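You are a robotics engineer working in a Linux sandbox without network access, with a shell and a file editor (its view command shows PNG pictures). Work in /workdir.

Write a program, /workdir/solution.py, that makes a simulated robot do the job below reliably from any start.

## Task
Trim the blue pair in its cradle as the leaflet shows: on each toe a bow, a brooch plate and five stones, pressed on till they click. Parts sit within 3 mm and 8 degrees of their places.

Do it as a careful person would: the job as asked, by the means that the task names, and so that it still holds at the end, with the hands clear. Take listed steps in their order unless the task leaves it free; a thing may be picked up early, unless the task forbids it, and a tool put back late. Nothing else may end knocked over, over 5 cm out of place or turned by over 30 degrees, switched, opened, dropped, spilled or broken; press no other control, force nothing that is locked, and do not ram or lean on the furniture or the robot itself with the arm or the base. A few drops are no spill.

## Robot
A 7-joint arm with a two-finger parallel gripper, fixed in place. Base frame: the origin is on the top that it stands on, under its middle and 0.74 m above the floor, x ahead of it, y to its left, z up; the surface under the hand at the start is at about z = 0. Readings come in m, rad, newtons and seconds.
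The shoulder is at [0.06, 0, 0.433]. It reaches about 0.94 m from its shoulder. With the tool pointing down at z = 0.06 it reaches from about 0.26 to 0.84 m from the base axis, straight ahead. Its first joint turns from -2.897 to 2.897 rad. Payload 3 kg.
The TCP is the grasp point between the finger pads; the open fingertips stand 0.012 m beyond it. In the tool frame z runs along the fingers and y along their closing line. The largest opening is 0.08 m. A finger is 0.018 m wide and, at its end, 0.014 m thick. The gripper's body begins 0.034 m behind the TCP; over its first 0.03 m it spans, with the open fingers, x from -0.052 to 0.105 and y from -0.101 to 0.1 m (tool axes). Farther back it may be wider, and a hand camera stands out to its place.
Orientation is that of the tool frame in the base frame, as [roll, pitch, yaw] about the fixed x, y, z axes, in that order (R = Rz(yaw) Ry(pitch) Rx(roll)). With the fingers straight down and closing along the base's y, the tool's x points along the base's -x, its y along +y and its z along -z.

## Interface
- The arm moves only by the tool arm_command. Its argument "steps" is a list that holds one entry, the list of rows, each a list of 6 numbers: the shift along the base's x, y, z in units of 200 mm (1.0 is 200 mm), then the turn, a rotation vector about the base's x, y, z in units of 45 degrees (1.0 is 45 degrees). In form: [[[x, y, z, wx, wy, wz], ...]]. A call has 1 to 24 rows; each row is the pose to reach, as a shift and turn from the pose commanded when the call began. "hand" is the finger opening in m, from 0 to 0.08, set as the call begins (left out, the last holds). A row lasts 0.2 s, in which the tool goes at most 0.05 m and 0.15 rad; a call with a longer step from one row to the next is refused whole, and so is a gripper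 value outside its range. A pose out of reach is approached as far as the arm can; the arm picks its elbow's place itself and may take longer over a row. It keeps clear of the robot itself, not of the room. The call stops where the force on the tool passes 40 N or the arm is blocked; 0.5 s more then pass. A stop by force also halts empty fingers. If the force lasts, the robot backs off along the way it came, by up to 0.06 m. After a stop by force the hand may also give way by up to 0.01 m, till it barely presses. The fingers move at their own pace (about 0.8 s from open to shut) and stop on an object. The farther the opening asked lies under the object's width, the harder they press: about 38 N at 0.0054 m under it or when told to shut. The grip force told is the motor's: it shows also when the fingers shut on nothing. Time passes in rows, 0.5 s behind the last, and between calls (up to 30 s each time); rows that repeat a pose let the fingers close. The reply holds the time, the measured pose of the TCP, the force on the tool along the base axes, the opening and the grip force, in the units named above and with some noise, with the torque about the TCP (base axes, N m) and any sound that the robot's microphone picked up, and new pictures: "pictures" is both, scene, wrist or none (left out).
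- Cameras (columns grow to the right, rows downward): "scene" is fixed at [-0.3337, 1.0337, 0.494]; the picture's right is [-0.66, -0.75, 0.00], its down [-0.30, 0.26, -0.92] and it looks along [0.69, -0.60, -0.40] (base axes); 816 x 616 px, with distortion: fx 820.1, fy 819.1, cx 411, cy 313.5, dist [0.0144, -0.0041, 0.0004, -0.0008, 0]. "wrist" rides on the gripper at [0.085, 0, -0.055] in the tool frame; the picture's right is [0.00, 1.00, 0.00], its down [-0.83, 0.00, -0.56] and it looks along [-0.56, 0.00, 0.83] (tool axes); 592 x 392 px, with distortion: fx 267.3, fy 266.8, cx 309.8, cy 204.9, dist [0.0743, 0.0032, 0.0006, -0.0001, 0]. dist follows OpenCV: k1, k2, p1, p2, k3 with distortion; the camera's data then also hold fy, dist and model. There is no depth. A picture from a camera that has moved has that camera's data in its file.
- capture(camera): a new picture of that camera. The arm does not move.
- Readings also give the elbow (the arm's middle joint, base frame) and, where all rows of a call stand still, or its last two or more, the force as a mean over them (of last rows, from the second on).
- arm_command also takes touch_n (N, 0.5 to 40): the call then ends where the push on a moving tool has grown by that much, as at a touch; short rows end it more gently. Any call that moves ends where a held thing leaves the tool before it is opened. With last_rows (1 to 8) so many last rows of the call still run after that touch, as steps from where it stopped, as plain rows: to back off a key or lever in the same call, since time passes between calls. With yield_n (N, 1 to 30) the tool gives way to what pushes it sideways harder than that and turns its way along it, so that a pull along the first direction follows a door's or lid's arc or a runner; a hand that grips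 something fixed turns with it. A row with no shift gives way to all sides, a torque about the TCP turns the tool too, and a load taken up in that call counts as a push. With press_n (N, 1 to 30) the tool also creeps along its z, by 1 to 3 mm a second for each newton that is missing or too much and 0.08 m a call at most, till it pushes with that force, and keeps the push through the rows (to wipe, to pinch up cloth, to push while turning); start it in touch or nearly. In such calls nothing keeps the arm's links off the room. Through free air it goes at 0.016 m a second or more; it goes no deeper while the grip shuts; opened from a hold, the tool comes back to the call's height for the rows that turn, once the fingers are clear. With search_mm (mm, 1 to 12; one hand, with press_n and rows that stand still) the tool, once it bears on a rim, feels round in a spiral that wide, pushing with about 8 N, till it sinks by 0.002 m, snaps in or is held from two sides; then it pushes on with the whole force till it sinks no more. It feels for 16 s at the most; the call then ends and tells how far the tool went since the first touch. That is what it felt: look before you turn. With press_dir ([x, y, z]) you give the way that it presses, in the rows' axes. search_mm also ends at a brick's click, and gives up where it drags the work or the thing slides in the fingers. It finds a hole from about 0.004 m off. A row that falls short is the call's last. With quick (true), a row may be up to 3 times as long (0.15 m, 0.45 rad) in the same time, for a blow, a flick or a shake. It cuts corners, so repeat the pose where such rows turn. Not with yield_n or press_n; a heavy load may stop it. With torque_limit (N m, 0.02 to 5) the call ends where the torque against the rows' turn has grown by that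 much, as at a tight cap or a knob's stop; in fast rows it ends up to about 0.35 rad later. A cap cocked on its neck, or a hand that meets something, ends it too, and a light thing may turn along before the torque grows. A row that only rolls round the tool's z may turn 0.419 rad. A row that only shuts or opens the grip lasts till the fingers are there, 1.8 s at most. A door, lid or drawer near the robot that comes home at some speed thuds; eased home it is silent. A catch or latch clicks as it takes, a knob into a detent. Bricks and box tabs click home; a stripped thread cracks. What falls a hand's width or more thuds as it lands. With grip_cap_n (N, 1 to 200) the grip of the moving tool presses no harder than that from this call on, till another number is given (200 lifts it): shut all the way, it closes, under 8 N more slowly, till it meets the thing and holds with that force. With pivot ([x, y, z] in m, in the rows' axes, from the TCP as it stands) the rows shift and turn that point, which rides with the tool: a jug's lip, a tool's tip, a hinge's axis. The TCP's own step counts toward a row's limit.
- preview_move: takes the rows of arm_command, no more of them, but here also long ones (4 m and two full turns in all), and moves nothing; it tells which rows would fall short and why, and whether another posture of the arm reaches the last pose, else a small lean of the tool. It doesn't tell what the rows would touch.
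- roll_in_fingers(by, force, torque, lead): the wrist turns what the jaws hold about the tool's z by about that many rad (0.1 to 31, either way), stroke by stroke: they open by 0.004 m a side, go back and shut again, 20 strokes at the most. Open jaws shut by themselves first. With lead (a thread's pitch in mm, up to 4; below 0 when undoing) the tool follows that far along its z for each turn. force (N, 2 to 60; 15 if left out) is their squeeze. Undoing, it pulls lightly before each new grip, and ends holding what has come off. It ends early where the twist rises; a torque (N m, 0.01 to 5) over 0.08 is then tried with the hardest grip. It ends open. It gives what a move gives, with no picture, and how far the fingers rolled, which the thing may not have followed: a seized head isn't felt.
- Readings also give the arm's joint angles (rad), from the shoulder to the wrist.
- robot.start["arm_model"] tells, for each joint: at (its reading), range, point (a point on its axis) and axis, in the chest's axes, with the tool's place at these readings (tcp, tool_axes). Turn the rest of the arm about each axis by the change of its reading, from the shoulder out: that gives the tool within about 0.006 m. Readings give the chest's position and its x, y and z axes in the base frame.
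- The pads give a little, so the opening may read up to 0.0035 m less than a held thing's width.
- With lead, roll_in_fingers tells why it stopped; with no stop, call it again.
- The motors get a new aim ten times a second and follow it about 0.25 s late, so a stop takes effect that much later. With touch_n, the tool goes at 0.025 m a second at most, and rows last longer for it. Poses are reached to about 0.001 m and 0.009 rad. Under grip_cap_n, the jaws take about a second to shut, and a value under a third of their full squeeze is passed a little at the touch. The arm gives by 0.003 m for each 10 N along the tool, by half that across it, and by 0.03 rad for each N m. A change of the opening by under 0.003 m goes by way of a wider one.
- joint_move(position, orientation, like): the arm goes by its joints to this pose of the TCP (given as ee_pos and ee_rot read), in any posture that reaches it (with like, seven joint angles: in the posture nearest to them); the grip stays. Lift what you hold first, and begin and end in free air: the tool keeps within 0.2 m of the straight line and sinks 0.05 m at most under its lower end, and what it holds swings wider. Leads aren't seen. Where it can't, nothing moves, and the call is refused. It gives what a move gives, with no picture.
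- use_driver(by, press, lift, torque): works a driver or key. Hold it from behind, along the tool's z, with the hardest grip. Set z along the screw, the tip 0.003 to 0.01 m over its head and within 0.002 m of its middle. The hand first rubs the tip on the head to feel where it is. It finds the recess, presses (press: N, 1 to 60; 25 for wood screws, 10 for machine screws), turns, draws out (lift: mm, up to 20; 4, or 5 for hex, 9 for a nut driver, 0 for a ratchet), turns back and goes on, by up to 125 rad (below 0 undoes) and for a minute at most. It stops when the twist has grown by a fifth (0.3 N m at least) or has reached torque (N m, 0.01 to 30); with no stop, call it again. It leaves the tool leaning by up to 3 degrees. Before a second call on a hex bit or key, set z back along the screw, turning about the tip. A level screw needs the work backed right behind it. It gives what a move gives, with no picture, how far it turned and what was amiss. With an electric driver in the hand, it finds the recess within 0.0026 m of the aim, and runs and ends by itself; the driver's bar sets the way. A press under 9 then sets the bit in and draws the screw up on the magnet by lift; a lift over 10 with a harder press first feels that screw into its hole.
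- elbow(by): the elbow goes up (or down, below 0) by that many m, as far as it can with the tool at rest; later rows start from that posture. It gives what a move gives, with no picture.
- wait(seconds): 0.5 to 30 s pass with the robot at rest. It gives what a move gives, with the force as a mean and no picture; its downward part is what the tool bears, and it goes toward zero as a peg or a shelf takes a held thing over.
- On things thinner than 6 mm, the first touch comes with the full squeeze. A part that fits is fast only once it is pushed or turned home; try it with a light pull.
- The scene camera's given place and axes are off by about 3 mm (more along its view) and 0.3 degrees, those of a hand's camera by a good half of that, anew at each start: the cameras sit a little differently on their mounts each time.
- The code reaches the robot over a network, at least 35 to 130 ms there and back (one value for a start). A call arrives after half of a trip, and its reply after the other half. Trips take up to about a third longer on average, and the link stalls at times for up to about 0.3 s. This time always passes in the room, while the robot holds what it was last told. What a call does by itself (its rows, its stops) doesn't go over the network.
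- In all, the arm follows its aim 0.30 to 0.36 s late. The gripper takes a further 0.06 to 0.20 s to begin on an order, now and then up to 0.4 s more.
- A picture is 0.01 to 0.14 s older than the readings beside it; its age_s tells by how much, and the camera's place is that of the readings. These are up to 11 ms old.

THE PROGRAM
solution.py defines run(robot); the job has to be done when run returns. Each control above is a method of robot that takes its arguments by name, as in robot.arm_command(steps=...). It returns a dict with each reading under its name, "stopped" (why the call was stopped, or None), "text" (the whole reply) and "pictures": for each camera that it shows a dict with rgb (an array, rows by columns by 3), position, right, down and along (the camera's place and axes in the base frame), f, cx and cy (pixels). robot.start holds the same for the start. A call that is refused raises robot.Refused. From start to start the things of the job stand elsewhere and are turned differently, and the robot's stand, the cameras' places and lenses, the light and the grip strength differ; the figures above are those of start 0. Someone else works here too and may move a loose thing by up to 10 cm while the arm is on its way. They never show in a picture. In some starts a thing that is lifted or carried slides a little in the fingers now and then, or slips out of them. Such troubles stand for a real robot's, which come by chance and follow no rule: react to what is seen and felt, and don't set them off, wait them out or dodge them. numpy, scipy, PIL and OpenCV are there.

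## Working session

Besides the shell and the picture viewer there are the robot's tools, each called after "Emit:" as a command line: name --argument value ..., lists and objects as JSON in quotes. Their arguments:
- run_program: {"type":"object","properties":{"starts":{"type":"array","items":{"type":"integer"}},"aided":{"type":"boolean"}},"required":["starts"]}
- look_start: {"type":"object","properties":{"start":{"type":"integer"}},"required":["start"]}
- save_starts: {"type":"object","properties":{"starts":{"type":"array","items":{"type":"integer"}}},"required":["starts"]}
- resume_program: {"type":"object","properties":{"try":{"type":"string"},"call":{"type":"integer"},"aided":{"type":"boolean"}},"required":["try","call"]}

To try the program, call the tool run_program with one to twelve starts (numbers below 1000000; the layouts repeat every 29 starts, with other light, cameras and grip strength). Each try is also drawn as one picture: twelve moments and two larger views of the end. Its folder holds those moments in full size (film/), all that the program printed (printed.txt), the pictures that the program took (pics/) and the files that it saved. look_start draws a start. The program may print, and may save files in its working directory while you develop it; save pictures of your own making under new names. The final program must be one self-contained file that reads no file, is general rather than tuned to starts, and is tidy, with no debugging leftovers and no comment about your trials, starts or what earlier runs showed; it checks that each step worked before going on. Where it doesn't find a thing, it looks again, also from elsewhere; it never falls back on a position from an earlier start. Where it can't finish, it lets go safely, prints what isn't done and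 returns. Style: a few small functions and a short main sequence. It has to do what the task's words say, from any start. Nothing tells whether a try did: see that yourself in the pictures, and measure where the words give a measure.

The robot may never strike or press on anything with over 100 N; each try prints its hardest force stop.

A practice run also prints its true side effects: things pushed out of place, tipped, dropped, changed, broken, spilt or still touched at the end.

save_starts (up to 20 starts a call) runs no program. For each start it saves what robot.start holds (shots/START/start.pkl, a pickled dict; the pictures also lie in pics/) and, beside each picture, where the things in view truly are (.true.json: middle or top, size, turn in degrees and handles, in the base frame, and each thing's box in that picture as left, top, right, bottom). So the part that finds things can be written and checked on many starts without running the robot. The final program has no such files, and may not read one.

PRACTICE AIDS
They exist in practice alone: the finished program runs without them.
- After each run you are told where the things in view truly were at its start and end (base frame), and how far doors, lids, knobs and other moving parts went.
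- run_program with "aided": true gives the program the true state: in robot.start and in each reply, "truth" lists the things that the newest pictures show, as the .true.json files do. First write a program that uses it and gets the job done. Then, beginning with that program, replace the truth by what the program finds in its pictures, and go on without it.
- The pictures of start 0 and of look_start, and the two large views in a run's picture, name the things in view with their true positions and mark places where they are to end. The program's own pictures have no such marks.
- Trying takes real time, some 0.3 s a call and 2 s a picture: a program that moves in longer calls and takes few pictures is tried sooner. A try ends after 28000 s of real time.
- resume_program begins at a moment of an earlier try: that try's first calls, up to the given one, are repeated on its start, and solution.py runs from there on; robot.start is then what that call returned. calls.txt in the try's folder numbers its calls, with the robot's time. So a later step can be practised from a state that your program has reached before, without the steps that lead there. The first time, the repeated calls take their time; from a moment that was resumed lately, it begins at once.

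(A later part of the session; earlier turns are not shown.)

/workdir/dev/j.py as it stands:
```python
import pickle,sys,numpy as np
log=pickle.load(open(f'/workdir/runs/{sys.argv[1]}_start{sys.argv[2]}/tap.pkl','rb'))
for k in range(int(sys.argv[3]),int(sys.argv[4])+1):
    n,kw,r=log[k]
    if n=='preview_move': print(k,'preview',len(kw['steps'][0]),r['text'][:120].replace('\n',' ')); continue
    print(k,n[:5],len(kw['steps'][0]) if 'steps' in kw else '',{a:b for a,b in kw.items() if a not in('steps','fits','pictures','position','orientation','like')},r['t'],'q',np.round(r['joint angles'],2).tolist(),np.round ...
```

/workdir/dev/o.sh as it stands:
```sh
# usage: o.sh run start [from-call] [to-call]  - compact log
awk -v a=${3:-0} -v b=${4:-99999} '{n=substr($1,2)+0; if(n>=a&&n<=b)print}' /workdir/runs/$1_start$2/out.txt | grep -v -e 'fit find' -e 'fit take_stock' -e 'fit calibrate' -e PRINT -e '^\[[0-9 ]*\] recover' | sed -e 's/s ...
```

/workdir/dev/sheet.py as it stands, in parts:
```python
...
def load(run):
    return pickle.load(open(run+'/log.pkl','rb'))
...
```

Emit:
run_program --starts '[291,293,297,299,301,305,306,307,311,312,313]' --aided true

```text
start 291: the program ran to its end; ended at 1077 s after 487 calls; force stops 0; side effects: none; picture: runs/032_start291/film.png
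truly, at the start (base frame, m): shoe cradle middle [0.341, 0.278, 0.027], turned 87.0 degrees; blue left shoe middle [0.362, -0.172, 0.063], turned -76.0 degrees; blue right shoe middle [0.524, 0.03, 0.06], turned -97.0 degrees; white bow middle [0.23, 0.58, 0.024], turned -90.0 degrees; gold brooch plate middle [0.373, 0.58, 0.025], turned -90.0 degrees; white bow middle [0.298, 0.58, 0.024], turned -90.0 degrees; gold brooch plate middle [0.447, 0.58, 0.025], turned -90.0 degrees; pink stone middle [0.472, 0.446, 0.015], turned -56.0 degrees; pink stone middle [0.438, 0.675, 0.015], turned 102.0 degrees; pink stone middle [0.267, 0.425, 0.015], turned -57.0 degrees; pink stone middle [0.193, 0.421, 0.015], turned -161.0 degrees; green centre stone middle [0.135, 0.415, 0.009], turned -86.0 degrees; pink stone middle [0.288, 0.661, 0.015], turned 36.0 degrees; pink stone middle [0.176, 0.31, 0.015], turned -101.0 degrees; pink stone middle [0.508, 0.429, 0.015], turned -75.0 degrees; pink stone middle [0.345, 0.654, 0.015], turned 118.0 degrees
truly, at the end (base frame, m): shoe cradle middle [0.341, 0.278, 0.027], turned 87.0 degrees; blue left shoe middle [0.345, 0.333, 0.081], turned -94.0 degrees; blue right shoe middle [0.341, 0.223, 0.081], turned -93.0 degrees; white bow middle [0.402, 0.33, 0.075], turned -95.0 degrees; gold brooch plate middle [0.402, 0.329, 0.082], turned -4.0 degrees; white bow middle [0.398, 0.219, 0.075], turned -93.0 degrees; gold brooch plate middle [0.398, 0.22, 0.082], turned -7.0 degrees; pink stone middle [0.391, 0.342, 0.087], turned -103.0 degrees; pink stone middle [0.411, 0.23, 0.087], turned 172.0 degrees; pink stone middle [0.39, 0.318, 0.087], turned -94.0 degrees; pink stone middle [0.415, 0.34, 0.087], turned 167.0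 degrees; green centre stone middle [0.398, 0.219, 0.09], turned -3.0 degrees; pink stone middle [0.385, 0.209, 0.087], turned 1.0 degrees; pink stone middle [0.413, 0.316, 0.087], turned 33.0 degrees; pink stone middle [0.387, 0.233, 0.087], turned 24.0 degrees; pink stone middle [0.408, 0.206, 0.087], turned 52.0 degrees
Both shoes are trimmed.
cpu 295 calls 488

start 293: the program ran to its end; ended at 771 s after 395 calls; force stops 0; side effects: none; picture: runs/032_start293/film.png
truly, at the start (base frame, m): shoe cradle middle [0.395, -0.001, 0.027], turned -171.0 degrees; blue left shoe middle [0.424, -0.347, 0.063], turned -79.0 degrees; blue right shoe middle [0.369, -0.2, 0.063], turned 90.0 degrees; white bow middle [0.23, 0.38, 0.024], turned -90.0 degrees; gold brooch plate middle [0.373, 0.38, 0.025], turned -90.0 degrees; white bow middle [0.298, 0.38, 0.024], turned -90.0 degrees; gold brooch plate middle [0.447, 0.38, 0.025], turned -90.0 degrees; pink stone middle [0.318, 0.477, 0.015], turned 79.0 degrees; pink stone middle [0.311, 0.25, 0.015], turned -147.0 degrees; pink stone middle [0.407, 0.246, 0.015], turned -77.0 degrees; pink stone middle [0.405, 0.197, 0.015], turned 73.0 degrees; green centre stone middle [0.173, 0.322, 0.018], turned 80.0 degrees; pink stone middle [0.518, 0.291, 0.015], turned 48.0 degrees; pink stone middle [0.229, 0.323, 0.015], turned -17.0 degrees; pink stone middle [0.225, 0.217, 0.015], turned -16.0 degrees; pink stone middle [0.451, 0.445, 0.015], turned 162.0 degrees
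truly, at the end (base frame, m): shoe cradle middle [0.395, -0.001, 0.027], turned -171.0 degrees; blue left shoe middle [0.34, -0.007, 0.081], turned 9.0 degrees; blue right shoe middle [0.449, 0.01, 0.081], turned 9.0 degrees; white bow middle [0.441, 0.066, 0.075], turned -171.0 degrees; gold brooch plate middle [0.33, 0.049, 0.082], turned -83.0 degrees; white bow middle [0.331, 0.049, 0.075], turned -171.0 degrees; gold brooch plate middle [0.441, 0.065, 0.082], turned -79.0 degrees; pink stone middle [0.32, 0.036, 0.087], turned 56.0 degrees; pink stone middle [0.431, 0.051, 0.087], turned -108.0 degrees; pink stone middle [0.317, 0.059, 0.087], turned -145.0 degrees; pink stone middle [0.341, 0.062, 0.087], turned 96.0 degrees; green centre stone middle [0.44, 0.065, 0.09], turned 16.0 degrees; pink stone middle [0.344, 0.038, 0.087], turned 170.0 degrees; pink stone middle [0.45, 0.079, 0.087], turned -18.0 degrees; pink stone middle [0.455, 0.056, 0.087], turned 143.0 degrees; pink stone middle [0.427, 0.075, 0.087], turned 96.0 degrees
Both shoes are trimmed.
cpu 193 calls 396

start 297: the program ran to its end; ended at 709 s after 365 calls; force stops 0; side effects: none; picture: runs/032_start297/film.png
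truly, at the start (base frame, m): shoe cradle middle [0.375, 0.22, 0.027], turned -90.0 degrees; blue left shoe middle [0.369, -0.115, 0.063], turned 90.0 degrees; blue right shoe middle [0.368, 0.0, 0.063], turned 90.0 degrees; white bow middle [0.23, 0.58, 0.024], turned -90.0 degrees; gold brooch plate middle [0.373, 0.58, 0.025], turned -90.0 degrees; white bow middle [0.298, 0.58, 0.024], turned -90.0 degrees; gold brooch plate middle [0.447, 0.58, 0.025], turned -90.0 degrees; pink stone middle [0.244, 0.436, 0.015], turned 21.0 degrees; pink stone middle [0.186, 0.432, 0.015], turned -121.0 degrees; pink stone middle [0.468, 0.474, 0.015], turned 28.0 degrees; pink stone middle [0.43, 0.396, 0.015], turned 67.0 degrees; green centre stone middle [0.473, 0.408, 0.018], turned -95.0 degrees; pink stone middle [0.494, 0.366, 0.015], turned -116.0 degrees; pink stone middle [0.186, 0.27, 0.015], turned -10.0 degrees; pink stone middle [0.298, 0.366, 0.015], turned -128.0 degrees; pink stone middle [0.22, 0.658, 0.015], turned 112.0 degrees
truly, at the end (base frame, m): shoe cradle middle [0.375, 0.22, 0.027], turned -90.0 degrees; blue left shoe middle [0.374, 0.166, 0.081], turned 90.0 degrees; blue right shoe middle [0.372, 0.276, 0.081], turned 90.0 degrees; white bow middle [0.318, 0.166, 0.075], turned -90.0 degrees; gold brooch plate middle [0.318, 0.166, 0.082], turned -179.0 degrees; white bow middle [0.315, 0.276, 0.075], turned -90.0 degrees; gold brooch plate middle [0.315, 0.277, 0.082], turned 180.0 degrees; pink stone middle [0.306, 0.178, 0.087], turned -88.0 degrees; pink stone middle [0.327, 0.289, 0.087], turned 59.0 degrees; pink stone middle [0.327, 0.265, 0.087], turned -8.0 degrees; green centre stone middle [0.318, 0.166, 0.09], turned -124.0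 degrees; pink stone middle [0.33, 0.178, 0.087], turned -162.0 degrees; pink stone middle [0.303, 0.289, 0.087], turned 124.0 degrees; pink stone middle [0.306, 0.154, 0.087], turned -51.0 degrees; pink stone middle [0.303, 0.265, 0.087], turned 53.0 degrees; green centre stone middle [0.315, 0.276, 0.09], turned -152.0 degrees
Both shoes are trimmed.
cpu 168 calls 366

start 299: the program ran to its end; ended at 681 s after 334 calls; force stops 0; side effects: none; picture: runs/032_start299/film.png
truly, at the start (base frame, m): shoe cradle middle [0.375, 0.27, 0.027], turned -90.0 degrees; blue left shoe middle [0.332, -0.043, 0.063], turned 90.0 degrees; blue right shoe middle [0.368, 0.05, 0.063], turned 90.0 degrees; white bow middle [0.23, 0.63, 0.024], turned -90.0 degrees; gold brooch plate middle [0.373, 0.63, 0.025], turned -90.0 degrees; white bow middle [0.298, 0.63, 0.024], turned -90.0 degrees; gold brooch plate middle [0.447, 0.63, 0.025], turned -90.0 degrees; pink stone middle [0.308, 0.699, 0.015], turned 97.0 degrees; pink stone middle [0.278, 0.723, 0.015], turned -15.0 degrees; pink stone middle [0.225, 0.489, 0.015], turned 113.0 degrees; pink stone middle [0.358, 0.709, 0.015], turned -80.0 degrees; green centre stone middle [0.499, 0.439, 0.018], turned -166.0 degrees; pink stone middle [0.436, 0.495, 0.015], turned -70.0 degrees; pink stone middle [0.163, 0.678, 0.015], turned -5.0 degrees; pink stone middle [0.507, 0.5, 0.015], turned -33.0 degrees; pink stone middle [0.262, 0.443, 0.015], turned 55.0 degrees
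truly, at the end (base frame, m): shoe cradle middle [0.375, 0.27, 0.027], turned -90.0 degrees; blue left shoe middle [0.374, 0.215, 0.081], turned 90.0 degrees; blue right shoe middle [0.374, 0.326, 0.081], turned 90.0 degrees; white bow middle [0.318, 0.215, 0.075], turned -90.0 degrees; gold brooch plate middle [0.318, 0.214, 0.082], turned 1.0 degrees; white bow middle [0.317, 0.326, 0.075], turned -90.0 degrees; gold brooch plate middle [0.317, 0.326, 0.082], turned -1.0 degrees; pink stone middle [0.305, 0.314, 0.087], turned 155.0 degrees; pink stone middle [0.329, 0.314, 0.087], turned -60.0 degrees; pink stone middle [0.306, 0.202, 0.087], turned 174.0 degrees; pink stone middle [0.329, 0.338, 0.087], turned -20.0 degrees; green centre stone middle [0.317, 0.326, 0.09], turned 178.0 degrees; pink stone middle [0.33, 0.203, 0.087], turned -101.0 degrees; pink stone middle [0.305, 0.338, 0.087], turned -50.0 degrees; pink stone middle [0.33, 0.227, 0.087], turned -1.0 degrees; pink stone middle [0.306, 0.226, 0.087], turned 12.0 degrees
Both shoes are trimmed.
cpu 162 calls 335

start 301: the program ran to its end; ended at 818 s after 430 calls; force stops 0; side effects: none; picture: runs/032_start301/film.png
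truly, at the start (base frame, m): shoe cradle middle [0.375, 0.22, 0.027], turned -90.0 degrees; blue left shoe middle [0.35, -0.172, 0.063], turned -78.0 degrees; blue right shoe middle [0.368, 0.0, 0.063], turned 90.0 degrees; white bow middle [0.23, 0.58, 0.024], turned -90.0 degrees; gold brooch plate middle [0.373, 0.58, 0.025], turned -90.0 degrees; white bow middle [0.298, 0.58, 0.024], turned -90.0 degrees; gold brooch plate middle [0.447, 0.58, 0.025], turned -90.0 degrees; pink stone middle [0.32, 0.463, 0.015], turned -58.0 degrees; pink stone middle [0.197, 0.385, 0.015], turned 135.0 degrees; pink stone middle [0.257, 0.38, 0.015], turned 106.0 degrees; pink stone middle [0.399, 0.457, 0.015], turned -139.0 degrees; green centre stone middle [0.379, 0.07, 0.018], turned -109.0 degrees; pink stone middle [0.447, 0.378, 0.015], turned -54.0 degrees; pink stone middle [0.455, 0.426, 0.015], turned 28.0 degrees; pink stone middle [-0.005, 0.374, 0.006], turned 93.0 degrees; pink stone middle [0.397, 0.394, 0.015], turned -111.0 degrees
truly, at the end (base frame, m): shoe cradle middle [0.375, 0.22, 0.027], turned -90.0 degrees; blue left shoe middle [0.374, 0.165, 0.081], turned 91.0 degrees; blue right shoe middle [0.376, 0.275, 0.081], turned 90.0 degrees; white bow middle [0.317, 0.163, 0.075], turned -89.0 degrees; gold brooch plate middle [0.317, 0.163, 0.082], turned 180.0 degrees; white bow middle [0.319, 0.274, 0.075], turned -90.0 degrees; gold brooch plate middle [0.32, 0.274, 0.082], turned -179.0 degrees; pink stone middle [0.329, 0.175, 0.087], turned -118.0 degrees; pink stone middle [0.332, 0.263, 0.087], turned -177.0 degrees; pink stone middle [0.305, 0.175, 0.087], turned 152.0 degrees; pink stone middle [0.332, 0.287, 0.087], turned 160.0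 degrees; green centre stone middle [0.319, 0.275, 0.09], turned -93.0 degrees; pink stone middle [0.305, 0.151, 0.087], turned 103.0 degrees; pink stone middle [0.308, 0.286, 0.087], turned -31.0 degrees; pink stone middle [0.308, 0.262, 0.087], turned -92.0 degrees; pink stone middle [0.329, 0.151, 0.087], turned -65.0 degrees
Both shoes are trimmed.
cpu 194 calls 431

start 305: the program ran to its end; ended at 811 s after 422 calls; force stops 0; side effects: none; picture: runs/032_start305/film.png
truly, at the start (base frame, m): shoe cradle middle [0.415, -0.096, 0.027], turned -126.0 degrees; blue left shoe middle [0.179, -0.342, 0.063], turned 45.0 degrees; blue right shoe middle [0.26, -0.261, 0.063], turned 45.0 degrees; white bow middle [0.573, 0.247, 0.024], turned -135.0 degrees; gold brooch plate middle [0.674, 0.146, 0.025], turned -135.0 degrees; white bow middle [0.621, 0.199, 0.024], turned -135.0 degrees; gold brooch plate middle [0.726, 0.094, 0.025], turned -135.0 degrees; pink stone middle [0.503, 0.143, 0.015], turned -121.0 degrees; pink stone middle [0.446, 0.147, 0.015], turned -138.0 degrees; pink stone middle [0.602, 0.022, 0.015], turned -84.0 degrees; pink stone middle [0.688, 0.006, 0.015], turned -148.0 degrees; green centre stone middle [0.361, 0.122, 0.018], turned -99.0 degrees; pink stone middle [0.43, 0.229, 0.006], turned 108.0 degrees; pink stone middle [0.485, 0.286, 0.006], turned 97.0 degrees; pink stone middle [0.489, 0.234, 0.015], turned 16.0 degrees; pink stone middle [0.784, 0.158, 0.015], turned 79.0 degrees
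truly, at the end (base frame, m): shoe cradle middle [0.415, -0.095, 0.027], turned -126.0 degrees; blue left shoe middle [0.382, -0.14, 0.081], turned 53.0 degrees; blue right shoe middle [0.445, -0.05, 0.081], turned 53.0 degrees; white bow middle [0.337, -0.106, 0.075], turned -127.0 degrees; gold brooch plate middle [0.337, -0.106, 0.082], turned -34.0 degrees; white bow middle [0.4, -0.016, 0.075], turned -126.0 degrees; gold brooch plate middle [0.4, -0.016, 0.082], turned -37.0 degrees; pink stone middle [0.403, -0.033, 0.087], turned -161.0 degrees; pink stone middle [0.384, -0.018, 0.087], turned -45.0 degrees; pink stone middle [0.417, -0.014, 0.087], turned -79.0 degrees; green centre stone middle [0.337, -0.106, 0.09], turned -149.0 degrees; pink stone middle [0.333, -0.089, 0.087], turned 78.0 degrees; pink stone middle [0.353, -0.103, 0.087], turned -25.0 degrees; pink stone middle [0.32, -0.109, 0.087], turned 10.0 degrees; pink stone middle [0.398, 0.001, 0.087], turned 27.0 degrees; green centre stone middle [0.4, -0.016, 0.09], turned -143.0 degrees
Both shoes are trimmed.
cpu 223 calls 423

start 306: the program ran to its end; ended at 851 s after 421 calls; force stops 0; side effects: none; picture: runs/032_start306/film.png
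truly, at the start (base frame, m): shoe cradle middle [0.375, 0.27, 0.027], turned -90.0 degrees; blue left shoe middle [0.372, -0.08, 0.063], turned 78.0 degrees; blue right shoe middle [0.368, 0.05, 0.063], turned 90.0 degrees; white bow middle [0.23, 0.63, 0.024], turned -90.0 degrees; gold brooch plate middle [0.373, 0.63, 0.025], turned -90.0 degrees; white bow middle [0.298, 0.63, 0.024], turned -90.0 degrees; gold brooch plate middle [0.447, 0.63, 0.025], turned -90.0 degrees; pink stone middle [0.18, 0.375, 0.015], turned 141.0 degrees; pink stone middle [0.069, 0.499, 0.006], turned 42.0 degrees; pink stone middle [0.216, 0.245, 0.015], turned 159.0 degrees; pink stone middle [0.16, 0.655, 0.015], turned 86.0 degrees; green centre stone middle [0.512, 0.485, 0.018], turned 59.0 degrees; pink stone middle [0.218, 0.444, 0.015], turned 94.0 degrees; pink stone middle [0.491, 0.409, 0.015], turned 141.0 degrees; pink stone middle [0.415, 0.461, 0.015], turned 29.0 degrees; pink stone middle [0.509, 0.604, 0.015], turned 123.0 degrees
truly, at the end (base frame, m): shoe cradle middle [0.375, 0.27, 0.027], turned -90.0 degrees; blue left shoe middle [0.374, 0.216, 0.081], turned 90.0 degrees; blue right shoe middle [0.373, 0.327, 0.081], turned 90.0 degrees; white bow middle [0.318, 0.216, 0.075], turned -90.0 degrees; gold brooch plate middle [0.318, 0.216, 0.082], turned 0.0 degrees; white bow middle [0.317, 0.327, 0.075], turned -90.0 degrees; gold brooch plate middle [0.317, 0.328, 0.082], turned -3.0 degrees; pink stone middle [0.33, 0.228, 0.087], turned -161.0 degrees; pink stone middle [0.306, 0.204, 0.087], turned 88.0 degrees; pink stone middle [0.328, 0.315, 0.087], turned 141.0 degrees; pink stone middle [0.304, 0.317, 0.087], turned 116.0 degrees;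 green centre stone middle [0.317, 0.328, 0.09], turned 40.0 degrees; pink stone middle [0.306, 0.228, 0.087], turned 24.0 degrees; pink stone middle [0.306, 0.34, 0.087], turned -50.0 degrees; pink stone middle [0.33, 0.339, 0.087], turned 152.0 degrees; green centre stone middle [0.318, 0.216, 0.09], turned 159.0 degrees
Both shoes are trimmed.
cpu 235 calls 422

start 307: the program ran to its end; ended at 762 s after 376 calls; force stops 0; side effects: none; picture: runs/032_start307/film.png
truly, at the start (base frame, m): shoe cradle middle [0.375, 0.32, 0.027], turned -90.0 degrees; blue left shoe middle [0.413, -0.006, 0.063], turned 84.0 degrees; blue right shoe middle [0.368, 0.1, 0.063], turned 90.0 degrees; white bow middle [0.23, 0.68, 0.024], turned -90.0 degrees; gold brooch plate middle [0.373, 0.68, 0.025], turned -90.0 degrees; white bow middle [0.298, 0.68, 0.024], turned -90.0 degrees; gold brooch plate middle [0.447, 0.68, 0.025], turned -90.0 degrees; pink stone middle [0.38, 0.546, 0.015], turned 108.0 degrees; pink stone middle [0.273, 0.552, 0.015], turned 31.0 degrees; pink stone middle [0.188, 0.442, 0.015], turned 148.0 degrees; pink stone middle [0.511, 0.602, 0.015], turned 95.0 degrees; green centre stone middle [0.31, 0.476, 0.018], turned 147.0 degrees; pink stone middle [0.339, 0.745, 0.015], turned 136.0 degrees; pink stone middle [0.467, 0.565, 0.015], turned 169.0 degrees; pink stone middle [0.201, 0.242, 0.015], turned -92.0 degrees; pink stone middle [0.441, 0.623, 0.015], turned 60.0 degrees
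truly, at the end (base frame, m): shoe cradle middle [0.375, 0.32, 0.027], turned -90.0 degrees; blue left shoe middle [0.375, 0.265, 0.081], turned 90.0 degrees; blue right shoe middle [0.374, 0.378, 0.081], turned 90.0 degrees; white bow middle [0.319, 0.264, 0.075], turned -90.0 degrees; gold brooch plate middle [0.319, 0.265, 0.082], turned 180.0 degrees; white bow middle [0.317, 0.378, 0.075], turned -90.0 degrees; gold brooch plate middle [0.317, 0.378, 0.082], turned -90.0 degrees; pink stone middle [0.307, 0.277, 0.087], turned 17.0 degrees; pink stone middle [0.331, 0.277, 0.087], turned -14.0 degrees; pink stone middle [0.33, 0.253, 0.087], turned 163.0 degrees; pink stone middle [0.305, 0.39, 0.087], turned -145.0 degrees; green centre stone middle [0.318, 0.265, 0.09], turned 102.0 degrees; pink stone middle [0.329, 0.366, 0.087], turned 30.0 degrees; pink stone middle [0.305, 0.366, 0.087], turned 12.0 degrees; pink stone middle [0.306, 0.253, 0.087], turned -31.0 degrees; pink stone middle [0.329, 0.39, 0.087], turned 44.0 degrees
Both shoes are trimmed.
cpu 184 calls 377

start 311: the program ran to its end; ended at 763 s after 405 calls; force stops 0; side effects: none; picture: runs/032_start311/film.png
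truly, at the start (base frame, m): shoe cradle middle [0.375, 0.32, 0.027], turned -90.0 degrees; blue left shoe middle [0.368, -0.015, 0.063], turned 90.0 degrees; blue right shoe middle [0.368, 0.1, 0.063], turned 90.0 degrees; white bow middle [0.23, 0.68, 0.024], turned -90.0 degrees; gold brooch plate middle [0.373, 0.68, 0.025], turned -90.0 degrees; white bow middle [0.298, 0.68, 0.024], turned -90.0 degrees; gold brooch plate middle [0.447, 0.68, 0.025], turned -90.0 degrees; pink stone middle [0.316, 0.601, 0.015], turned -8.0 degrees; pink stone middle [0.271, 0.618, 0.015], turned 127.0 degrees; pink stone middle [0.418, 0.624, 0.015], turned -65.0 degrees; pink stone middle [0.147, 0.466, 0.006], turned 38.0 degrees; green centre stone middle [0.352, 0.548, 0.018], turned 9.0 degrees; pink stone middle [0.207, 0.454, 0.015], turned -5.0 degrees; pink stone middle [0.505, 0.557, 0.015], turned -84.0 degrees; pink stone middle [0.458, 0.569, 0.015], turned -176.0 degrees; pink stone middle [0.516, 0.456, 0.015], turned 68.0 degrees
truly, at the end (base frame, m): shoe cradle middle [0.375, 0.32, 0.027], turned -90.0 degrees; blue left shoe middle [0.374, 0.264, 0.081], turned 90.0 degrees; blue right shoe middle [0.374, 0.376, 0.081], turned 89.0 degrees; white bow middle [0.317, 0.263, 0.075], turned -90.0 degrees; gold brooch plate middle [0.317, 0.263, 0.082], turned 0.0 degrees; white bow middle [0.318, 0.378, 0.075], turned -91.0 degrees; gold brooch plate middle [0.317, 0.378, 0.082], turned 1.0 degrees; pink stone middle [0.305, 0.39, 0.087], turned 38.0 degrees; pink stone middle [0.329, 0.275, 0.087], turned 50.0 degrees; pink stone middle [0.329, 0.39, 0.087], turned -109.0 degrees; pink stone middle [0.305, 0.251, 0.087], turned 85.0 degrees; green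 centre stone middle [0.317, 0.378, 0.09], turned 11.0 degrees; pink stone middle [0.305, 0.275, 0.087], turned 10.0 degrees; pink stone middle [0.33, 0.366, 0.087], turned 32.0 degrees; pink stone middle [0.306, 0.366, 0.087], turned 171.0 degrees; pink stone middle [0.329, 0.251, 0.087], turned 154.0 degrees
Both shoes are trimmed.
cpu 167 calls 406

start 312: the program ran to its end; ended at 848 s after 428 calls; force stops 0; side effects: none; picture: runs/032_start312/film.png
truly, at the start (base frame, m): shoe cradle middle [0.375, 0.22, 0.027], turned -90.0 degrees; blue left shoe middle [0.368, -0.115, 0.063], turned 90.0 degrees; blue right shoe middle [0.368, 0.0, 0.063], turned 90.0 degrees; white bow middle [0.23, 0.58, 0.024], turned -90.0 degrees; gold brooch plate middle [0.373, 0.58, 0.025], turned -90.0 degrees; white bow middle [0.298, 0.58, 0.024], turned -90.0 degrees; gold brooch plate middle [0.447, 0.58, 0.025], turned -90.0 degrees; pink stone middle [0.157, 0.514, 0.015], turned 128.0 degrees; pink stone middle [0.456, 0.418, 0.015], turned 130.0 degrees; pink stone middle [0.428, 0.64, 0.015], turned 129.0 degrees; pink stone middle [0.516, 0.5, 0.015], turned -1.0 degrees; green centre stone middle [0.283, 0.067, 0.018], turned -15.0 degrees; pink stone middle [0.519, 0.369, 0.015], turned -27.0 degrees; pink stone middle [0.16, 0.415, 0.015], turned -179.0 degrees; pink stone middle [0.241, 0.657, 0.015], turned -131.0 degrees; pink stone middle [0.359, 0.426, 0.015], turned 64.0 degrees
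truly, at the end (base frame, m): shoe cradle middle [0.375, 0.22, 0.027], turned -90.0 degrees; blue left shoe middle [0.375, 0.165, 0.081], turned 90.0 degrees; blue right shoe middle [0.373, 0.277, 0.081], turned 90.0 degrees; white bow middle [0.319, 0.164, 0.075], turned -89.0 degrees; gold brooch plate middle [0.318, 0.164, 0.082], turned -179.0 degrees; white bow middle [0.317, 0.278, 0.075], turned -89.0 degrees; gold brooch plate middle [0.316, 0.278, 0.082], turned -178.0 degrees; pink stone middle [0.33, 0.176, 0.087], turned 84.0 degrees; pink stone middle [0.306, 0.151, 0.087], turned 147.0 degrees; pink stone middle [0.329, 0.266, 0.087], turned 39.0 degrees; pink stone middle [0.304, 0.289, 0.087], turned 121.0 degrees; green centre stone middle [0.316, 0.277, 0.09], turned 45.0 degrees; pink stone middle [0.328, 0.29, 0.087], turned -11.0 degrees; pink stone middle [0.306, 0.175, 0.087], turned 63.0 degrees; pink stone middle [0.305, 0.265, 0.087], turned -114.0 degrees; green centre stone middle [0.318, 0.164, 0.09], turned -37.0 degrees
Both shoes are trimmed.
cpu 224 calls 429

start 313: the program ran to its end; ended at 842 s after 388 calls; force stops 0; side effects: none; picture: runs/032_start313/film.png
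truly, at the start (base frame, m): shoe cradle middle [0.459, -0.056, 0.027], turned 38.0 degrees; blue left shoe middle [0.223, -0.293, 0.063], turned 41.0 degrees; blue right shoe middle [0.331, -0.19, 0.063], turned 45.0 degrees; white bow middle [0.644, 0.318, 0.024], turned -135.0 degrees; gold brooch plate middle [0.745, 0.217, 0.025], turned -135.0 degrees; white bow middle [0.692, 0.27, 0.024], turned -135.0 degrees; gold brooch plate middle [0.797, 0.165, 0.025], turned -135.0 degrees; pink stone middle [0.704, 0.141, 0.015], turned -161.0 degrees; pink stone middle [0.806, 0.093, 0.015], turned -38.0 degrees; pink stone middle [0.709, 0.091, 0.015], turned 153.0 degrees; pink stone middle [0.693, -0.016, 0.015], turned 115.0 degrees; green centre stone middle [0.638, -0.01, 0.018], turned 124.0 degrees; pink stone middle [0.631, 0.076, 0.015], turned -88.0 degrees; pink stone middle [0.711, 0.008, 0.015], turned 174.0 degrees; pink stone middle [0.563, 0.262, 0.015], turned 124.0 degrees; pink stone middle [0.477, 0.245, 0.015], turned 52.0 degrees
truly, at the end (base frame, m): shoe cradle middle [0.459, -0.056, 0.027], turned 38.0 degrees; blue left shoe middle [0.504, -0.022, 0.081], turned -142.0 degrees; blue right shoe middle [0.417, -0.09, 0.081], turned -142.0 degrees; white bow middle [0.539, -0.066, 0.075], turned -143.0 degrees; gold brooch plate middle [0.539, -0.067, 0.082], turned 129.0 degrees; white bow middle [0.451, -0.134, 0.075], turned -141.0 degrees; gold brooch plate middle [0.452, -0.134, 0.082], turned 125.0 degrees; pink stone middle [0.435, -0.131, 0.087], turned -124.0 degrees; pink stone middle [0.449, -0.151, 0.087], turned 73.0 degrees; pink stone middle [0.455, -0.118, 0.087], turned 128.0 degrees; pink stone middle [0.537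, -0.083, 0.087], turned 98.0 degrees; green centre stone middle [0.452, -0.134, 0.09], turned 98.0 degrees; pink stone middle [0.522, -0.065, 0.087], turned -64.0 degrees; pink stone middle [0.468, -0.137, 0.087], turned -178.0 degrees; pink stone middle [0.541, -0.05, 0.087], turned 14.0 degrees; pink stone middle [0.556, -0.068, 0.087], turned -1.0 degrees
Both shoes are trimmed.
cpu 222 calls 389
```

```bash
cd /workdir; for d in runs/032_*; do echo == $d; grep -v " fit " $d/out.txt | grep -E "SETBACK|SLID|hemmed|FAILED|its limit|pop|thud|turn_square|straighten" | cut -c1-150; done
```

```text
== runs/032_start291
[22 66] hemmed_in [173.6, 310.0, 9.0, 0.0, 0.0, 0.0] (4s)
[85 215] SETBACK in seat the arm was stopped: stopped in row 9: the held thing left the tool; the commanded pose is now the measured one
[359 755] straighten [-1.0, 0.1, -0.1, -3.4] 
[371 779] SETBACK in seat the arm was stopped: stopped in row 12: the held thing left the tool; the commanded pose is now the measured one
[392 845] check_load ('SLID', [-0.9, -0.8, 25.4, 45.0, -0.0, -0.0]) 
[408 875] SETBACK in locate no centre stone was found
[448 980]     . stopped in row 11: the held thing left the tool; the commanded pose is ['heard: thud'] z 120.3 F [0.7, 0.0, -0.1] w 0.0001
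[448 980] SETBACK in seat the arm was stopped: stopped in row 11: the held thing left the tool; the commanded pose is now the measured one
[485 1072] straighten [-1.1, 0.1, -0.2, -3.4] 
== runs/032_start293
[24 64] hemmed_in [230.6, 12.3, 9.0, 0.0, 0.0, 0.0] 
[43 132] hemmed_in [288.2, 91.9, 27.0, 0.0, 0.0, 0.0] (2s)
[262 516] SETBACK in seat the arm was stopped: stopped in row 12: the held thing left the tool; the commanded pose is now the measured one
[349 696] straighten [-0.5, 0.2, -2.3, 1.9] (2s)
[393 768] straighten [-0.1, 0.2, -2.1, 1.9] 
== runs/032_start297
[25 76] hemmed_in [494.2, 366.9, 9.0, 0.0, 0.0, 0.0] (9s)
[154 336] check_load ('SLID', [0.3, 0.1, 11.2, -179.9, -1.5, 0.1]) 
[306 609] straighten [-0.4, 0.1, 1.3, -0.2] 
[363 704] straighten [-0.4, -0.3, 1.5, 0.0] (2s)
== runs/032_start299
[22 65] hemmed_in [437.7, 121.3, 9.0, 0.0, 0.0, 0.0] (6s)
[292 599] straighten [-0.5, 0.2, 0.9, -0.9] (2s)
[332 674] straighten [-0.5, 0.2, 0.9, -0.6] 
== runs/032_start301
[70 174] check_load ('SLID', [86.6, -2.9, 33.5, 1.0, -2.8, -1.7]) 
[160 322] check_load ('SLID', [0.6, 0.1, 13.1, 180.0, -1.5, 0.1]) 
[236 455] check_load ('SLID', [1.6, 1.7, 15.9, -135.0, -0.2, -0.0]) 
[282 535] SETBACK in locate no pink stone was found
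[363 702] turn_square ('brooch plate', np.float64(7.1)) 
[373 712] straighten [0.7, 1.7, -0.3, 0.4] (4s)
[428 814] straighten [1.1, -0.0, -0.3, 0.5] 
== runs/032_start305
[64 157] SETBACK in seat the arm was stopped: stopped in row 11: the held thing left the tool; the commanded pose is now the measured one
[112 258] check_load ('SLID', [0.0, -0.3, 15.4, -89.6, 0.3, -0.0]) 
[242 492] check_load ('SLID', [-1.4, 1.6, 14.9, 135.0, 0.2, 0.0]) 
[351 690] straighten [-0.6, 0.5, 2.2, -0.4] 
[420 805] straighten [-0.5, 0.5, 2.4, -0.4] (2s)
== runs/032_start306
[22 66] hemmed_in [489.3, 410.0, 9.0, 0.0, 0.0, 0.0] (14s)
[71 187] SETBACK in locate no left shoe was found
[192 425] check_load ('SLID', [-2.4, -1.4, 15.6, 30.0, 0.1, -0.0]) 
[339 686] turn_square ('brooch plate', np.float64(3.7)) 
[349 699] straighten [-0.0, 0.5, 0.1, -3.4] (4s)
[379 757]     . stopped in row 7: the held thing left the tool; the commanded pose is  ['heard: thud'] z 141.9 F [0.6, 0.7, -0.3] w 0.0
[379 757] SETBACK in seat the arm was stopped: stopped in row 7: the held thing left the tool; the commanded pose is now the measured one
[419 846] straighten [0.1, 0.6, 0.1, -3.4] 
== runs/032_start307
[127 278] check_load ('SLID', [0.9, 0.0, 10.5, -180.0, -0.9, -0.1]) 
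[157 323] check_load ('SLID', [-1.1, 1.2, 10.8, 135.1, -21.2, 0.0]) 
[242 478] SETBACK in locate no pink stone was found
[326 668] straighten [-0.1, 0.2, -0.0, 0.2] 
[374 757] straighten [-0.3, 0.0, -0.2, -0.2] 
== runs/032_start311
[22 65] hemmed_in [516.2, 457.6, 9.0, 0.0, 0.0, 0.0] (8s)
[138 300] check_load ('SLID', [-0.2, -0.0, 12.6, -0.1, 0.3, -0.1]) 
[159 334] check_load ('SLID', [1.8, 1.6, 10.9, 44.7, -20.8, 0.0]) 
[162 340] check_load ('SLID', [2.6, 2.5, 10.4, 44.5, -21.5, -0.1]) 
[337 650] turn_square ('brooch plate', np.float64(4.8)) 
[347 663] straighten [0.2, -1.0, 0.0, 0.9] (4s)
[366 697]     .  ['heard: pop'] z 105.4 F [0.7, 0.6, 0.5] w 0.0262
[393 741] straighten [-0.0, -1.0, 0.1, 0.9] 
== runs/032_start312
[136 285] check_load ('SLID', [0.9, 0.1, 10.3, -179.8, -0.2, 0.0]) 
[156 318] check_load ('SLID', [0.1, -0.2, 10.9, 90.1, -0.8, 0.1]) 
[269 520] SETBACK in locate no pink stone was found
[322 642] straighten [0.6, 1.2, 1.2, 1.8] (2s)
[358 704] SETBACK in seat the arm was stopped: stopped in row 7: the held thing left the tool; the commanded pose is now the measured one
[426 841] straighten [0.9, 1.0, 1.4, 1.7] 
== runs/032_start313
[22 66] hemmed_in [596.6, -86.3, 27.0, 0.0, 0.0, 0.0] (10s)
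[98 233] check_load ('SLID', [0.1, -0.1, 16.3, -90.0, -0.1, 0.0]) 
[139 310] check_load ('SLID', [-0.0, -1.2, 11.3, 89.8, -1.7, 0.0]) 
[273 582] SETBACK in seat the arm was stopped: stopped in row 9: the held thing left the tool; the commanded pose is now the measured one
[345 758] straighten [-1.4, 0.8, 0.2, -3.4] 
[386 837] straighten [-1.2, 1.0, 0.4, -3.4] 
```

```bash
cd /workdir; W=200 sh dev/o.sh 032 311 347 410 | grep -v " fit "; python3 dev/j.py 032 311 360 370; grep -c snap runs/032_start311/out.txt; grep -n "heard" runs/032_start311/out.txt | cut -c1-200
```

```text
[347 663] straighten [0.2,-1.0,0.0,0.9] (4s)
[351 669] sightings [('centr',[211.9,521.8,18.5],0,2.0)] 
[351 669] locate ('centre stone',[211.9,521.8,9.0,0.0,0.0,0.0]) 
[358 682] pick ([-0.1,-0.1,23.2,45.0,0.1,-0.0],'w',16.0,'polar',[74.0,544.0,57.0,-29.0,0.0,-0.0],'grip',40.9) (2s)
[362 689]     . touch [] z 109.5 F [-0.9,-0.3,0.5] w 0.016
[364 692]     . touch [] z 105.3 F [-0.6,0.9,1.9] w 0.016
[365 694]     .  ['heard: snap'] z 104.5 F [-1.5,-0.8,5.4] w 0.016
[366 697]     .  ['heard: pop'] z 105.4 F [0.7,0.6,0.5] w 0.0262
[366 697] seat ([318.0,263.2,80.9,90.2,0.0,0.0],'hand',[317.9,263.3,105.4,0.4,0.1,-0.4],'twist',-49) 
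[367 699] verify_trimming [0.0,-0.0,3.0,-135.0,0.0,0.0] 
[367 699] do_step DONE 15 centre stone on the left shoe (4s)
[371 705] sightings [('centr',[352.1,548.4,18.5],0,2.0)] 
[371 705] locate ('centre stone',[352.1,548.4,9.0,0.0,0.0,0.0]) 
[378 718] pick ([1.2,-0.0,23.5,0.0,-0.1,-0.0],'w',16.3,'polar',[62.0,622.0,56.0,-62.0,-0.0,-0.0],'grip',40.7) (3s)
[383 727]     . touch ['heard: snap'] z 104.7 F [0.3,-0.6,-1.2] w 0.0163
[384 729] seat ([318.3,377.9,80.9,91.0,0.0,0.0],'hand',[319.0,377.2,105.9,1.4,0.1,-0.1],'twist',-57) 
[385 731] verify_trimming [0.0,-0.0,3.0,-90.0,0.0,0.0] 
[385 731] do_step DONE 16 centre stone on the right shoe (5s)
[393 741] straighten [-0.0,-1.0,0.1,0.9] 
[396 745]     . touch [] z 111.9 F [-0.3,-1.4,0.0] w 0.0011
[397 747]     .  [] z 111.7 F [-2.5,-4.2,19.7] w 0.0018
[398 749] push_home ('centre stone',9) 
[401 754]     . touch ['heard: snap'] z 112.8 F [-0.2,-0.1,0.1] w 0.0011
[402 756]     .  [] z 111.7 F [-4.3,-3.8,17.3] w 0.0012
[403 758] push_home ('centre stone',10) 
[405 763]     joint_move [0.784,-0.15,0.016,2.527,0.003,0.759,-0.785] [0.784,-0.14,0.016,2.517,0.007,0.768,-0.794]
360 arm_c 17 {} 686.3 q [0.75, 0.33, 0.02, 2.77, -0.08, 0.05, 0.85] [316.0, 262.5, 117.7] F [-0.3, 0.5, 0.1] w 0.016  
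361 arm_c 3 {} 687.6 q [0.76, 0.34, 0.02, 2.76, -0.08, 0.04, 0.86] [317.8, 263.5, 116.5] F [0.2, -0.3, -0.3] w 0.016  
362 arm_c 10 {'touch_n': 2.5} 689.4 q [0.76, 0.37, 0.01, 2.75, -0.08, 0.02, 0.85] [318.7, 263.5, 109.5] F [-0.9, -0.3, 0.5] w 0.016 stopped in row 6:  
363 arm_c 3 {} 690.6 q [0.78, 0.35, 0.0, 2.76, -0.08, 0.04, 0.85] [317.7, 263.0, 112.3] F [0.4, 0.4, 0.2] w 0.016  
364 arm_c 8 {'touch_n': 2.5} 692.5 q [0.78, 0.38, -0.0, 2.74, -0.08, 0.02, 0.85] [318.1, 263.1, 105.3] F [-0.6, 0.9, 1.9] w 0.016 stopped in row 7:  
365 arm_c 6 {'press_n': 5, 'press_dir': [0, 0, -1]} 694.4 q [0.79, 0.38, -0.01, 2.74, -0.08, 0.02, 0.86] [317.8, 263.1, 104.5] F [-1.5, -0.8, 5.4] w 0.016  ['heard: snap']
366 arm_c 2 {'hand': 0.026} 696.8 q [0.78, 0.38, -0.0, 2.74, -0.08, 0.02, 0.85] [317.9, 263.3, 105.4] F [0.7, 0.6, 0.5] w 0.0262  ['heard: pop']
367 arm_c 8 {} 699.0 q [0.75, 0.19, 0.04, 2.79, -0.06, 0.16, 0.83] [318.1, 262.8, 152.5] F [-0.3, 0.3, -0.1] w 0.0262  
368 preview 6 every row is in reach
369 arm_c 8 {'hand': 0.08} 701.8 q [0.84, 0.5, 0.04, 2.38, -0.06, 0.26, 0.93] [372.0, 379.5, 113.0] F [0.1, 0.2, 0.1] w 0.08  
370 preview 11 every row is in reach
11
102:[197 399]     . stopped in row 8: the force on the tool changed by as much as was aske ['heard: snap'] z 94.7 F [0.4, -0.4, 0.0] w 0.012
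112:[220 438]     . stopped in row 6: the force on the tool changed by as much as was aske ['heard: snap'] z 95.9 F [0.5, 0.4, 0.7] w 0.012
120:[238 472]     . stopped in row 8: the force on the tool changed by as much as was aske ['heard: snap'] z 94.9 F [0.2, -0.3, 0.3] w 0.0116
129:[256 505]     . stopped in row 6: the force on the tool changed by as much as was aske ['heard: snap'] z 95.5 F [0.7, 0.5, -0.1] w 0.0119
137:[272 533]     . stopped in row 8: the force on the tool changed by as much as was aske ['heard: snap'] z 95.3 F [-0.3, 0.0, 0.5] w 0.0119
145:[287 560]     . stopped in row 7: the force on the tool changed by as much as was aske ['heard: snap'] z 94.9 F [-1.0, -0.5, 0.4] w 0.0118
153:[304 596]     . stopped in row 9: the force on the tool changed by as much as was aske ['heard: snap'] z 95.3 F [0.8, -1.8, 0.4] w 0.0119
161:[319 624]     . stopped in row 8: the force on the tool changed by as much as was aske ['heard: snap'] z 95.1 F [-0.2, -0.9, 1.3] w 0.012
173:[365 694]     .  ['heard: snap'] z 104.5 F [-1.5, -0.8, 5.4] w 0.016
174:[366 697]     .  ['heard: pop'] z 105.4 F [0.7, 0.6, 0.5] w 0.0262
182:[383 727]     . stopped in row 8: the force on the tool changed by as much as was aske ['heard: snap'] z 104.7 F [0.3, -0.6, -1.2] w 0.0163
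191:[401 754]     . stopped in row 9: the force on the tool changed by as much as was aske ['heard: snap'] z 112.8 F [-0.2, -0.1, 0.1] w 0.0011
```

View /workdir/runs/032_start311/film.png

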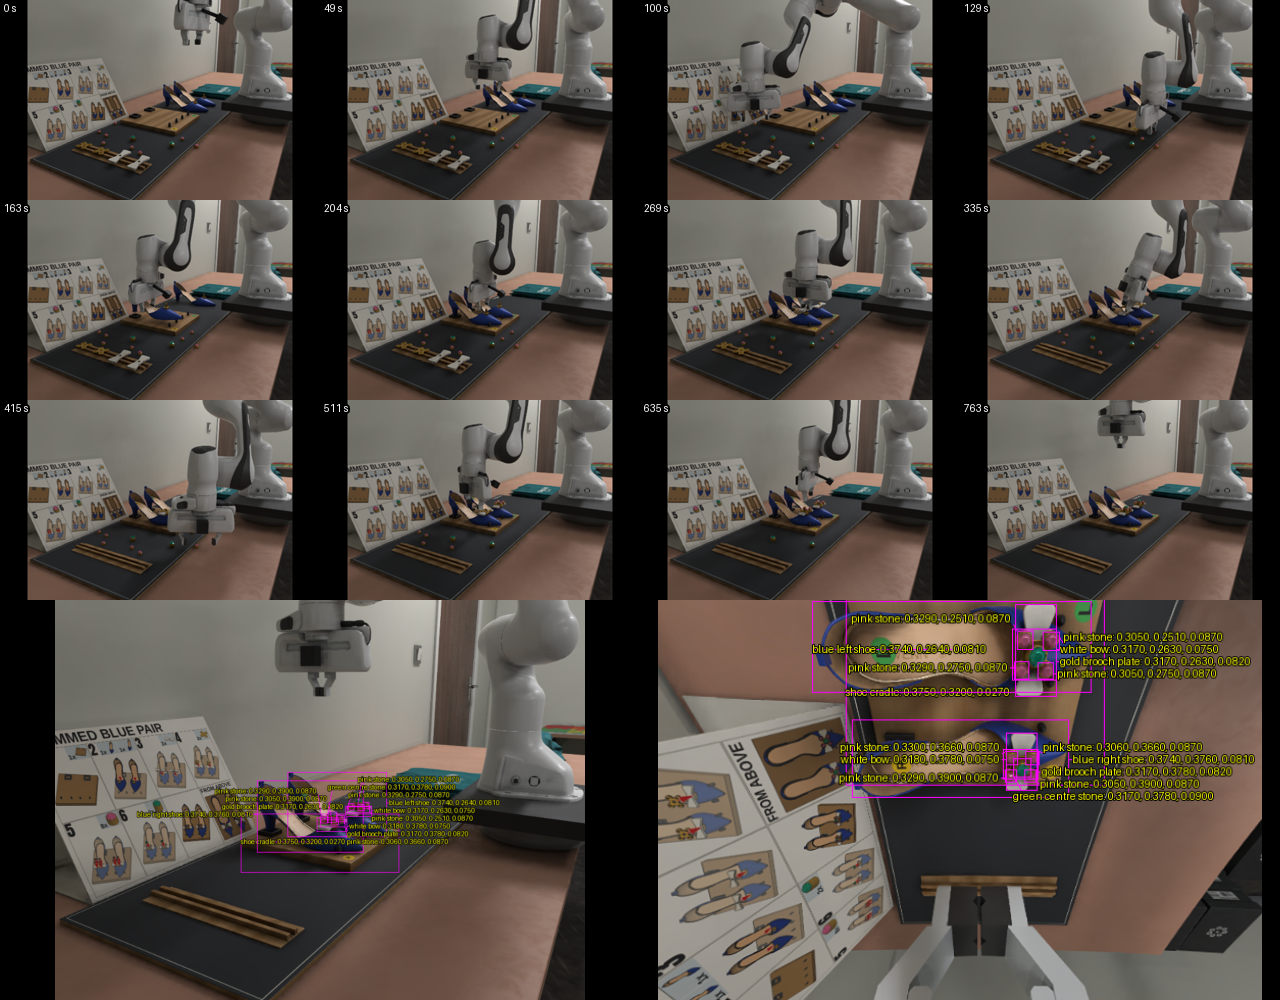

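```bash
cd /workdir; cat > dev/m1.py <<'E'
import sys,pickle,glob,numpy as np
def rel(c,t):
    a=np.radians(c['yaw']+90); d=1000*(np.array(t['centre'])-c['centre'])
    return np.cos(a)*d[0]+np.sin(a)*d[1], -np.sin(a)*d[0]+np.cos(a)*d[1], (t['yaw']-c['yaw'])%360-180
for d in sorted(sum((glob.glob(f'runs/{r}_*') for r in sys.argv[1:]),[])):
    try: log=pickle.load(open(d+'/tap.pkl','rb'))
    except Exception: continue
    T=[(k,l[2]['truth']) for k,l in enumerate(log) if l[2].get('truth')]
    if not T: continue
    out=[]
    c=None; hist={'left':[],'right':[]}
    for k,tt in T:
        for t in tt:
            if 'cradle' in t['name']: c=t
        for t in tt:
            for s in hist:
                if s+' shoe' in t['name'] and c and abs(t['centre'][2]-0.081)<0.0015:
                    r=rel(c,t)
                    if abs(r[0])<6 and abs(abs(r[1])-56)<6: hist[s].append(r)
    print(d[5:],*[f"{s[0]} first {np.round(h[0],1).tolist()} last {np.round(h[-1],1).tolist()}" for s,h in hist.items() if h])
E
python3 dev/m1.py 028 029 032; python3 - <<'E'
import pickle
log=pickle.load(open('/workdir/runs/032_start307/tap.pkl','rb'))
T=[l[2]['truth'] for l in log if l[2].get('truth')]
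print(T[-1][:3])
E
```

```text
028_start72 l first [-1.4, -56.6, 0.0] last [-0.7, -54.4, 0.0] r first [-0.0, 56.6, 0.0] last [-0.7, 57.3, 0.0]
029_start58 l first [-1.0, -56.0, 0.0] last [-1.0, -55.0, 0.0] r first [-1.0, 56.0, 1.0] last [-2.0, 57.0, 0.0]
029_start60 l first [-2.4, -55.1, 0.0] last [-0.3, -54.6, 0.0] r first [-1.1, 54.7, 0.0] last [-2.5, 56.2, -1.0]
029_start62 l first [-1.0, -57.4, -1.0] last [-2.7, -55.2, -1.0] r first [-0.4, 54.6, 0.0] last [-3.2, 56.0, 0.0]
029_start64 l first [-1.4, -56.6, 0.0] last [-1.4, -55.2, -1.0] r first [-2.1, 57.3, 0.0] last [-3.5, 57.3, 0.0]
029_start68 l first [-2.0, -56.0, 1.0] last [-2.0, -56.0, 0.0] r first [-1.0, 56.0, 0.0] last [-2.0, 56.0, 0.0]
029_start70 l first [-1.3, -55.7, -1.0] last [-0.3, -55.6, -1.0] r first [-0.9, 56.4, 0.0] last [-2.0, 57.3, 0.0]
029_start76 l first [0.7, -54.4, 0.0] last [-0.7, -54.4, -1.0] r first [-1.4, 56.6, 0.0] last [-1.4, 58.0, 0.0]
029_start77 l first [-1.0, -55.0, 0.0] last [-1.0, -54.0, 0.0] r first [-2.0, 56.0, 0.0] last [-4.0, 56.0, 0.0]
029_start78 l first [-2.1, -55.9, 0.0] last [-2.1, -55.9, 0.0] r first [-1.4, 56.6, 0.0] last [-2.1, 55.9, 0.0]
029_start82 l first [-1.0, -55.0, 0.0] last [-2.0, -54.0, 0.0] r first [-1.0, 56.0, 0.0] last [-2.0, 56.0, 0.0]
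032_start291 l first [-1.1, -55.1, -1.0] last [-1.1, -55.1, -1.0] r first [-1.9, 55.0, 0.0] last [-2.9, 54.9, 0.0]
032_start293 l first [-2.7, -55.3, 0.0] last [-2.7, -55.3, 0.0] r first [-1.4, 54.9, 0.0] last [-2.4, 55.1, 0.0]
032_start297 l first [-1.0, -55.0, 0.0] last [-1.0, -54.0, 0.0] r first [-2.0, 55.0, 0.0] last [-3.0, 56.0, 0.0]
032_start299 l first [-2.0, -55.0, 0.0] last [-1.0, -55.0, 0.0] r first [-2.0, 56.0, 0.0] last [-1.0, 56.0, 0.0]
032_start301 l first [0.0, -56.0, 0.0] last [-1.0, -55.0, 1.0] r first [0.0, 55.0, 0.0] last [1.0, 55.0, 0.0]
032_start305 l first [-0.8, -55.0, -1.0] last [-0.2, -55.8, -1.0] r first [-2.0, 55.4, 0.0] last [-2.2, 54.0, -1.0]
032_start306 l first [-1.0, -55.0, 0.0] last [-1.0, -54.0, 0.0] r first [-1.0, 57.0, 0.0] last [-2.0, 57.0, 0.0]
032_start307 l first [-1.0, -56.0, 0.0] last [0.0, -55.0, 0.0] r first [0.0, 56.0, 0.0] last [-1.0, 58.0, 0.0]
032_start311 l first [-1.0, -57.0, 0.0] last [-1.0, -56.0, 0.0] r first [0.0, 54.0, 0.0] last [-1.0, 56.0, -1.0]
032_start312 l first [0.0, -56.0, 0.0] last [0.0, -55.0, 0.0] r first [-1.0, 56.0, 1.0] last [-2.0, 57.0, 0.0]
032_start313 l first [-0.9, -56.4, 0.0] last [-0.9, -56.4, 0.0] r first [-0.5, 56.2, 0.0] last [-0.9, 54.0, 0.0]
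[{'name': 'shoe cradle', 'centre': [0.375, 0.32, 0.027], 'size': [0.23, 0.26, 0.036], 'yaw': -90.0, 'tilt': 0, 'foot_top_z': [0.009, 0.045]}, {'name': 'blue left shoe', 'centre': [0.375, 0.265, 0.081], 'size': [0.076, 0.247, 0.108], 'yaw': 90.0, 'tilt': 0, 'foot_top_z': [0.027, 0.135]}, {'name': 'blue right shoe', 'centre': [0.374, 0.378, 0.081], 'size': [0.076, 0.247, 0.108], 'yaw': 90.0, 'tilt': 0, 'foot_top_z': [0.027, 0.135]}]
```

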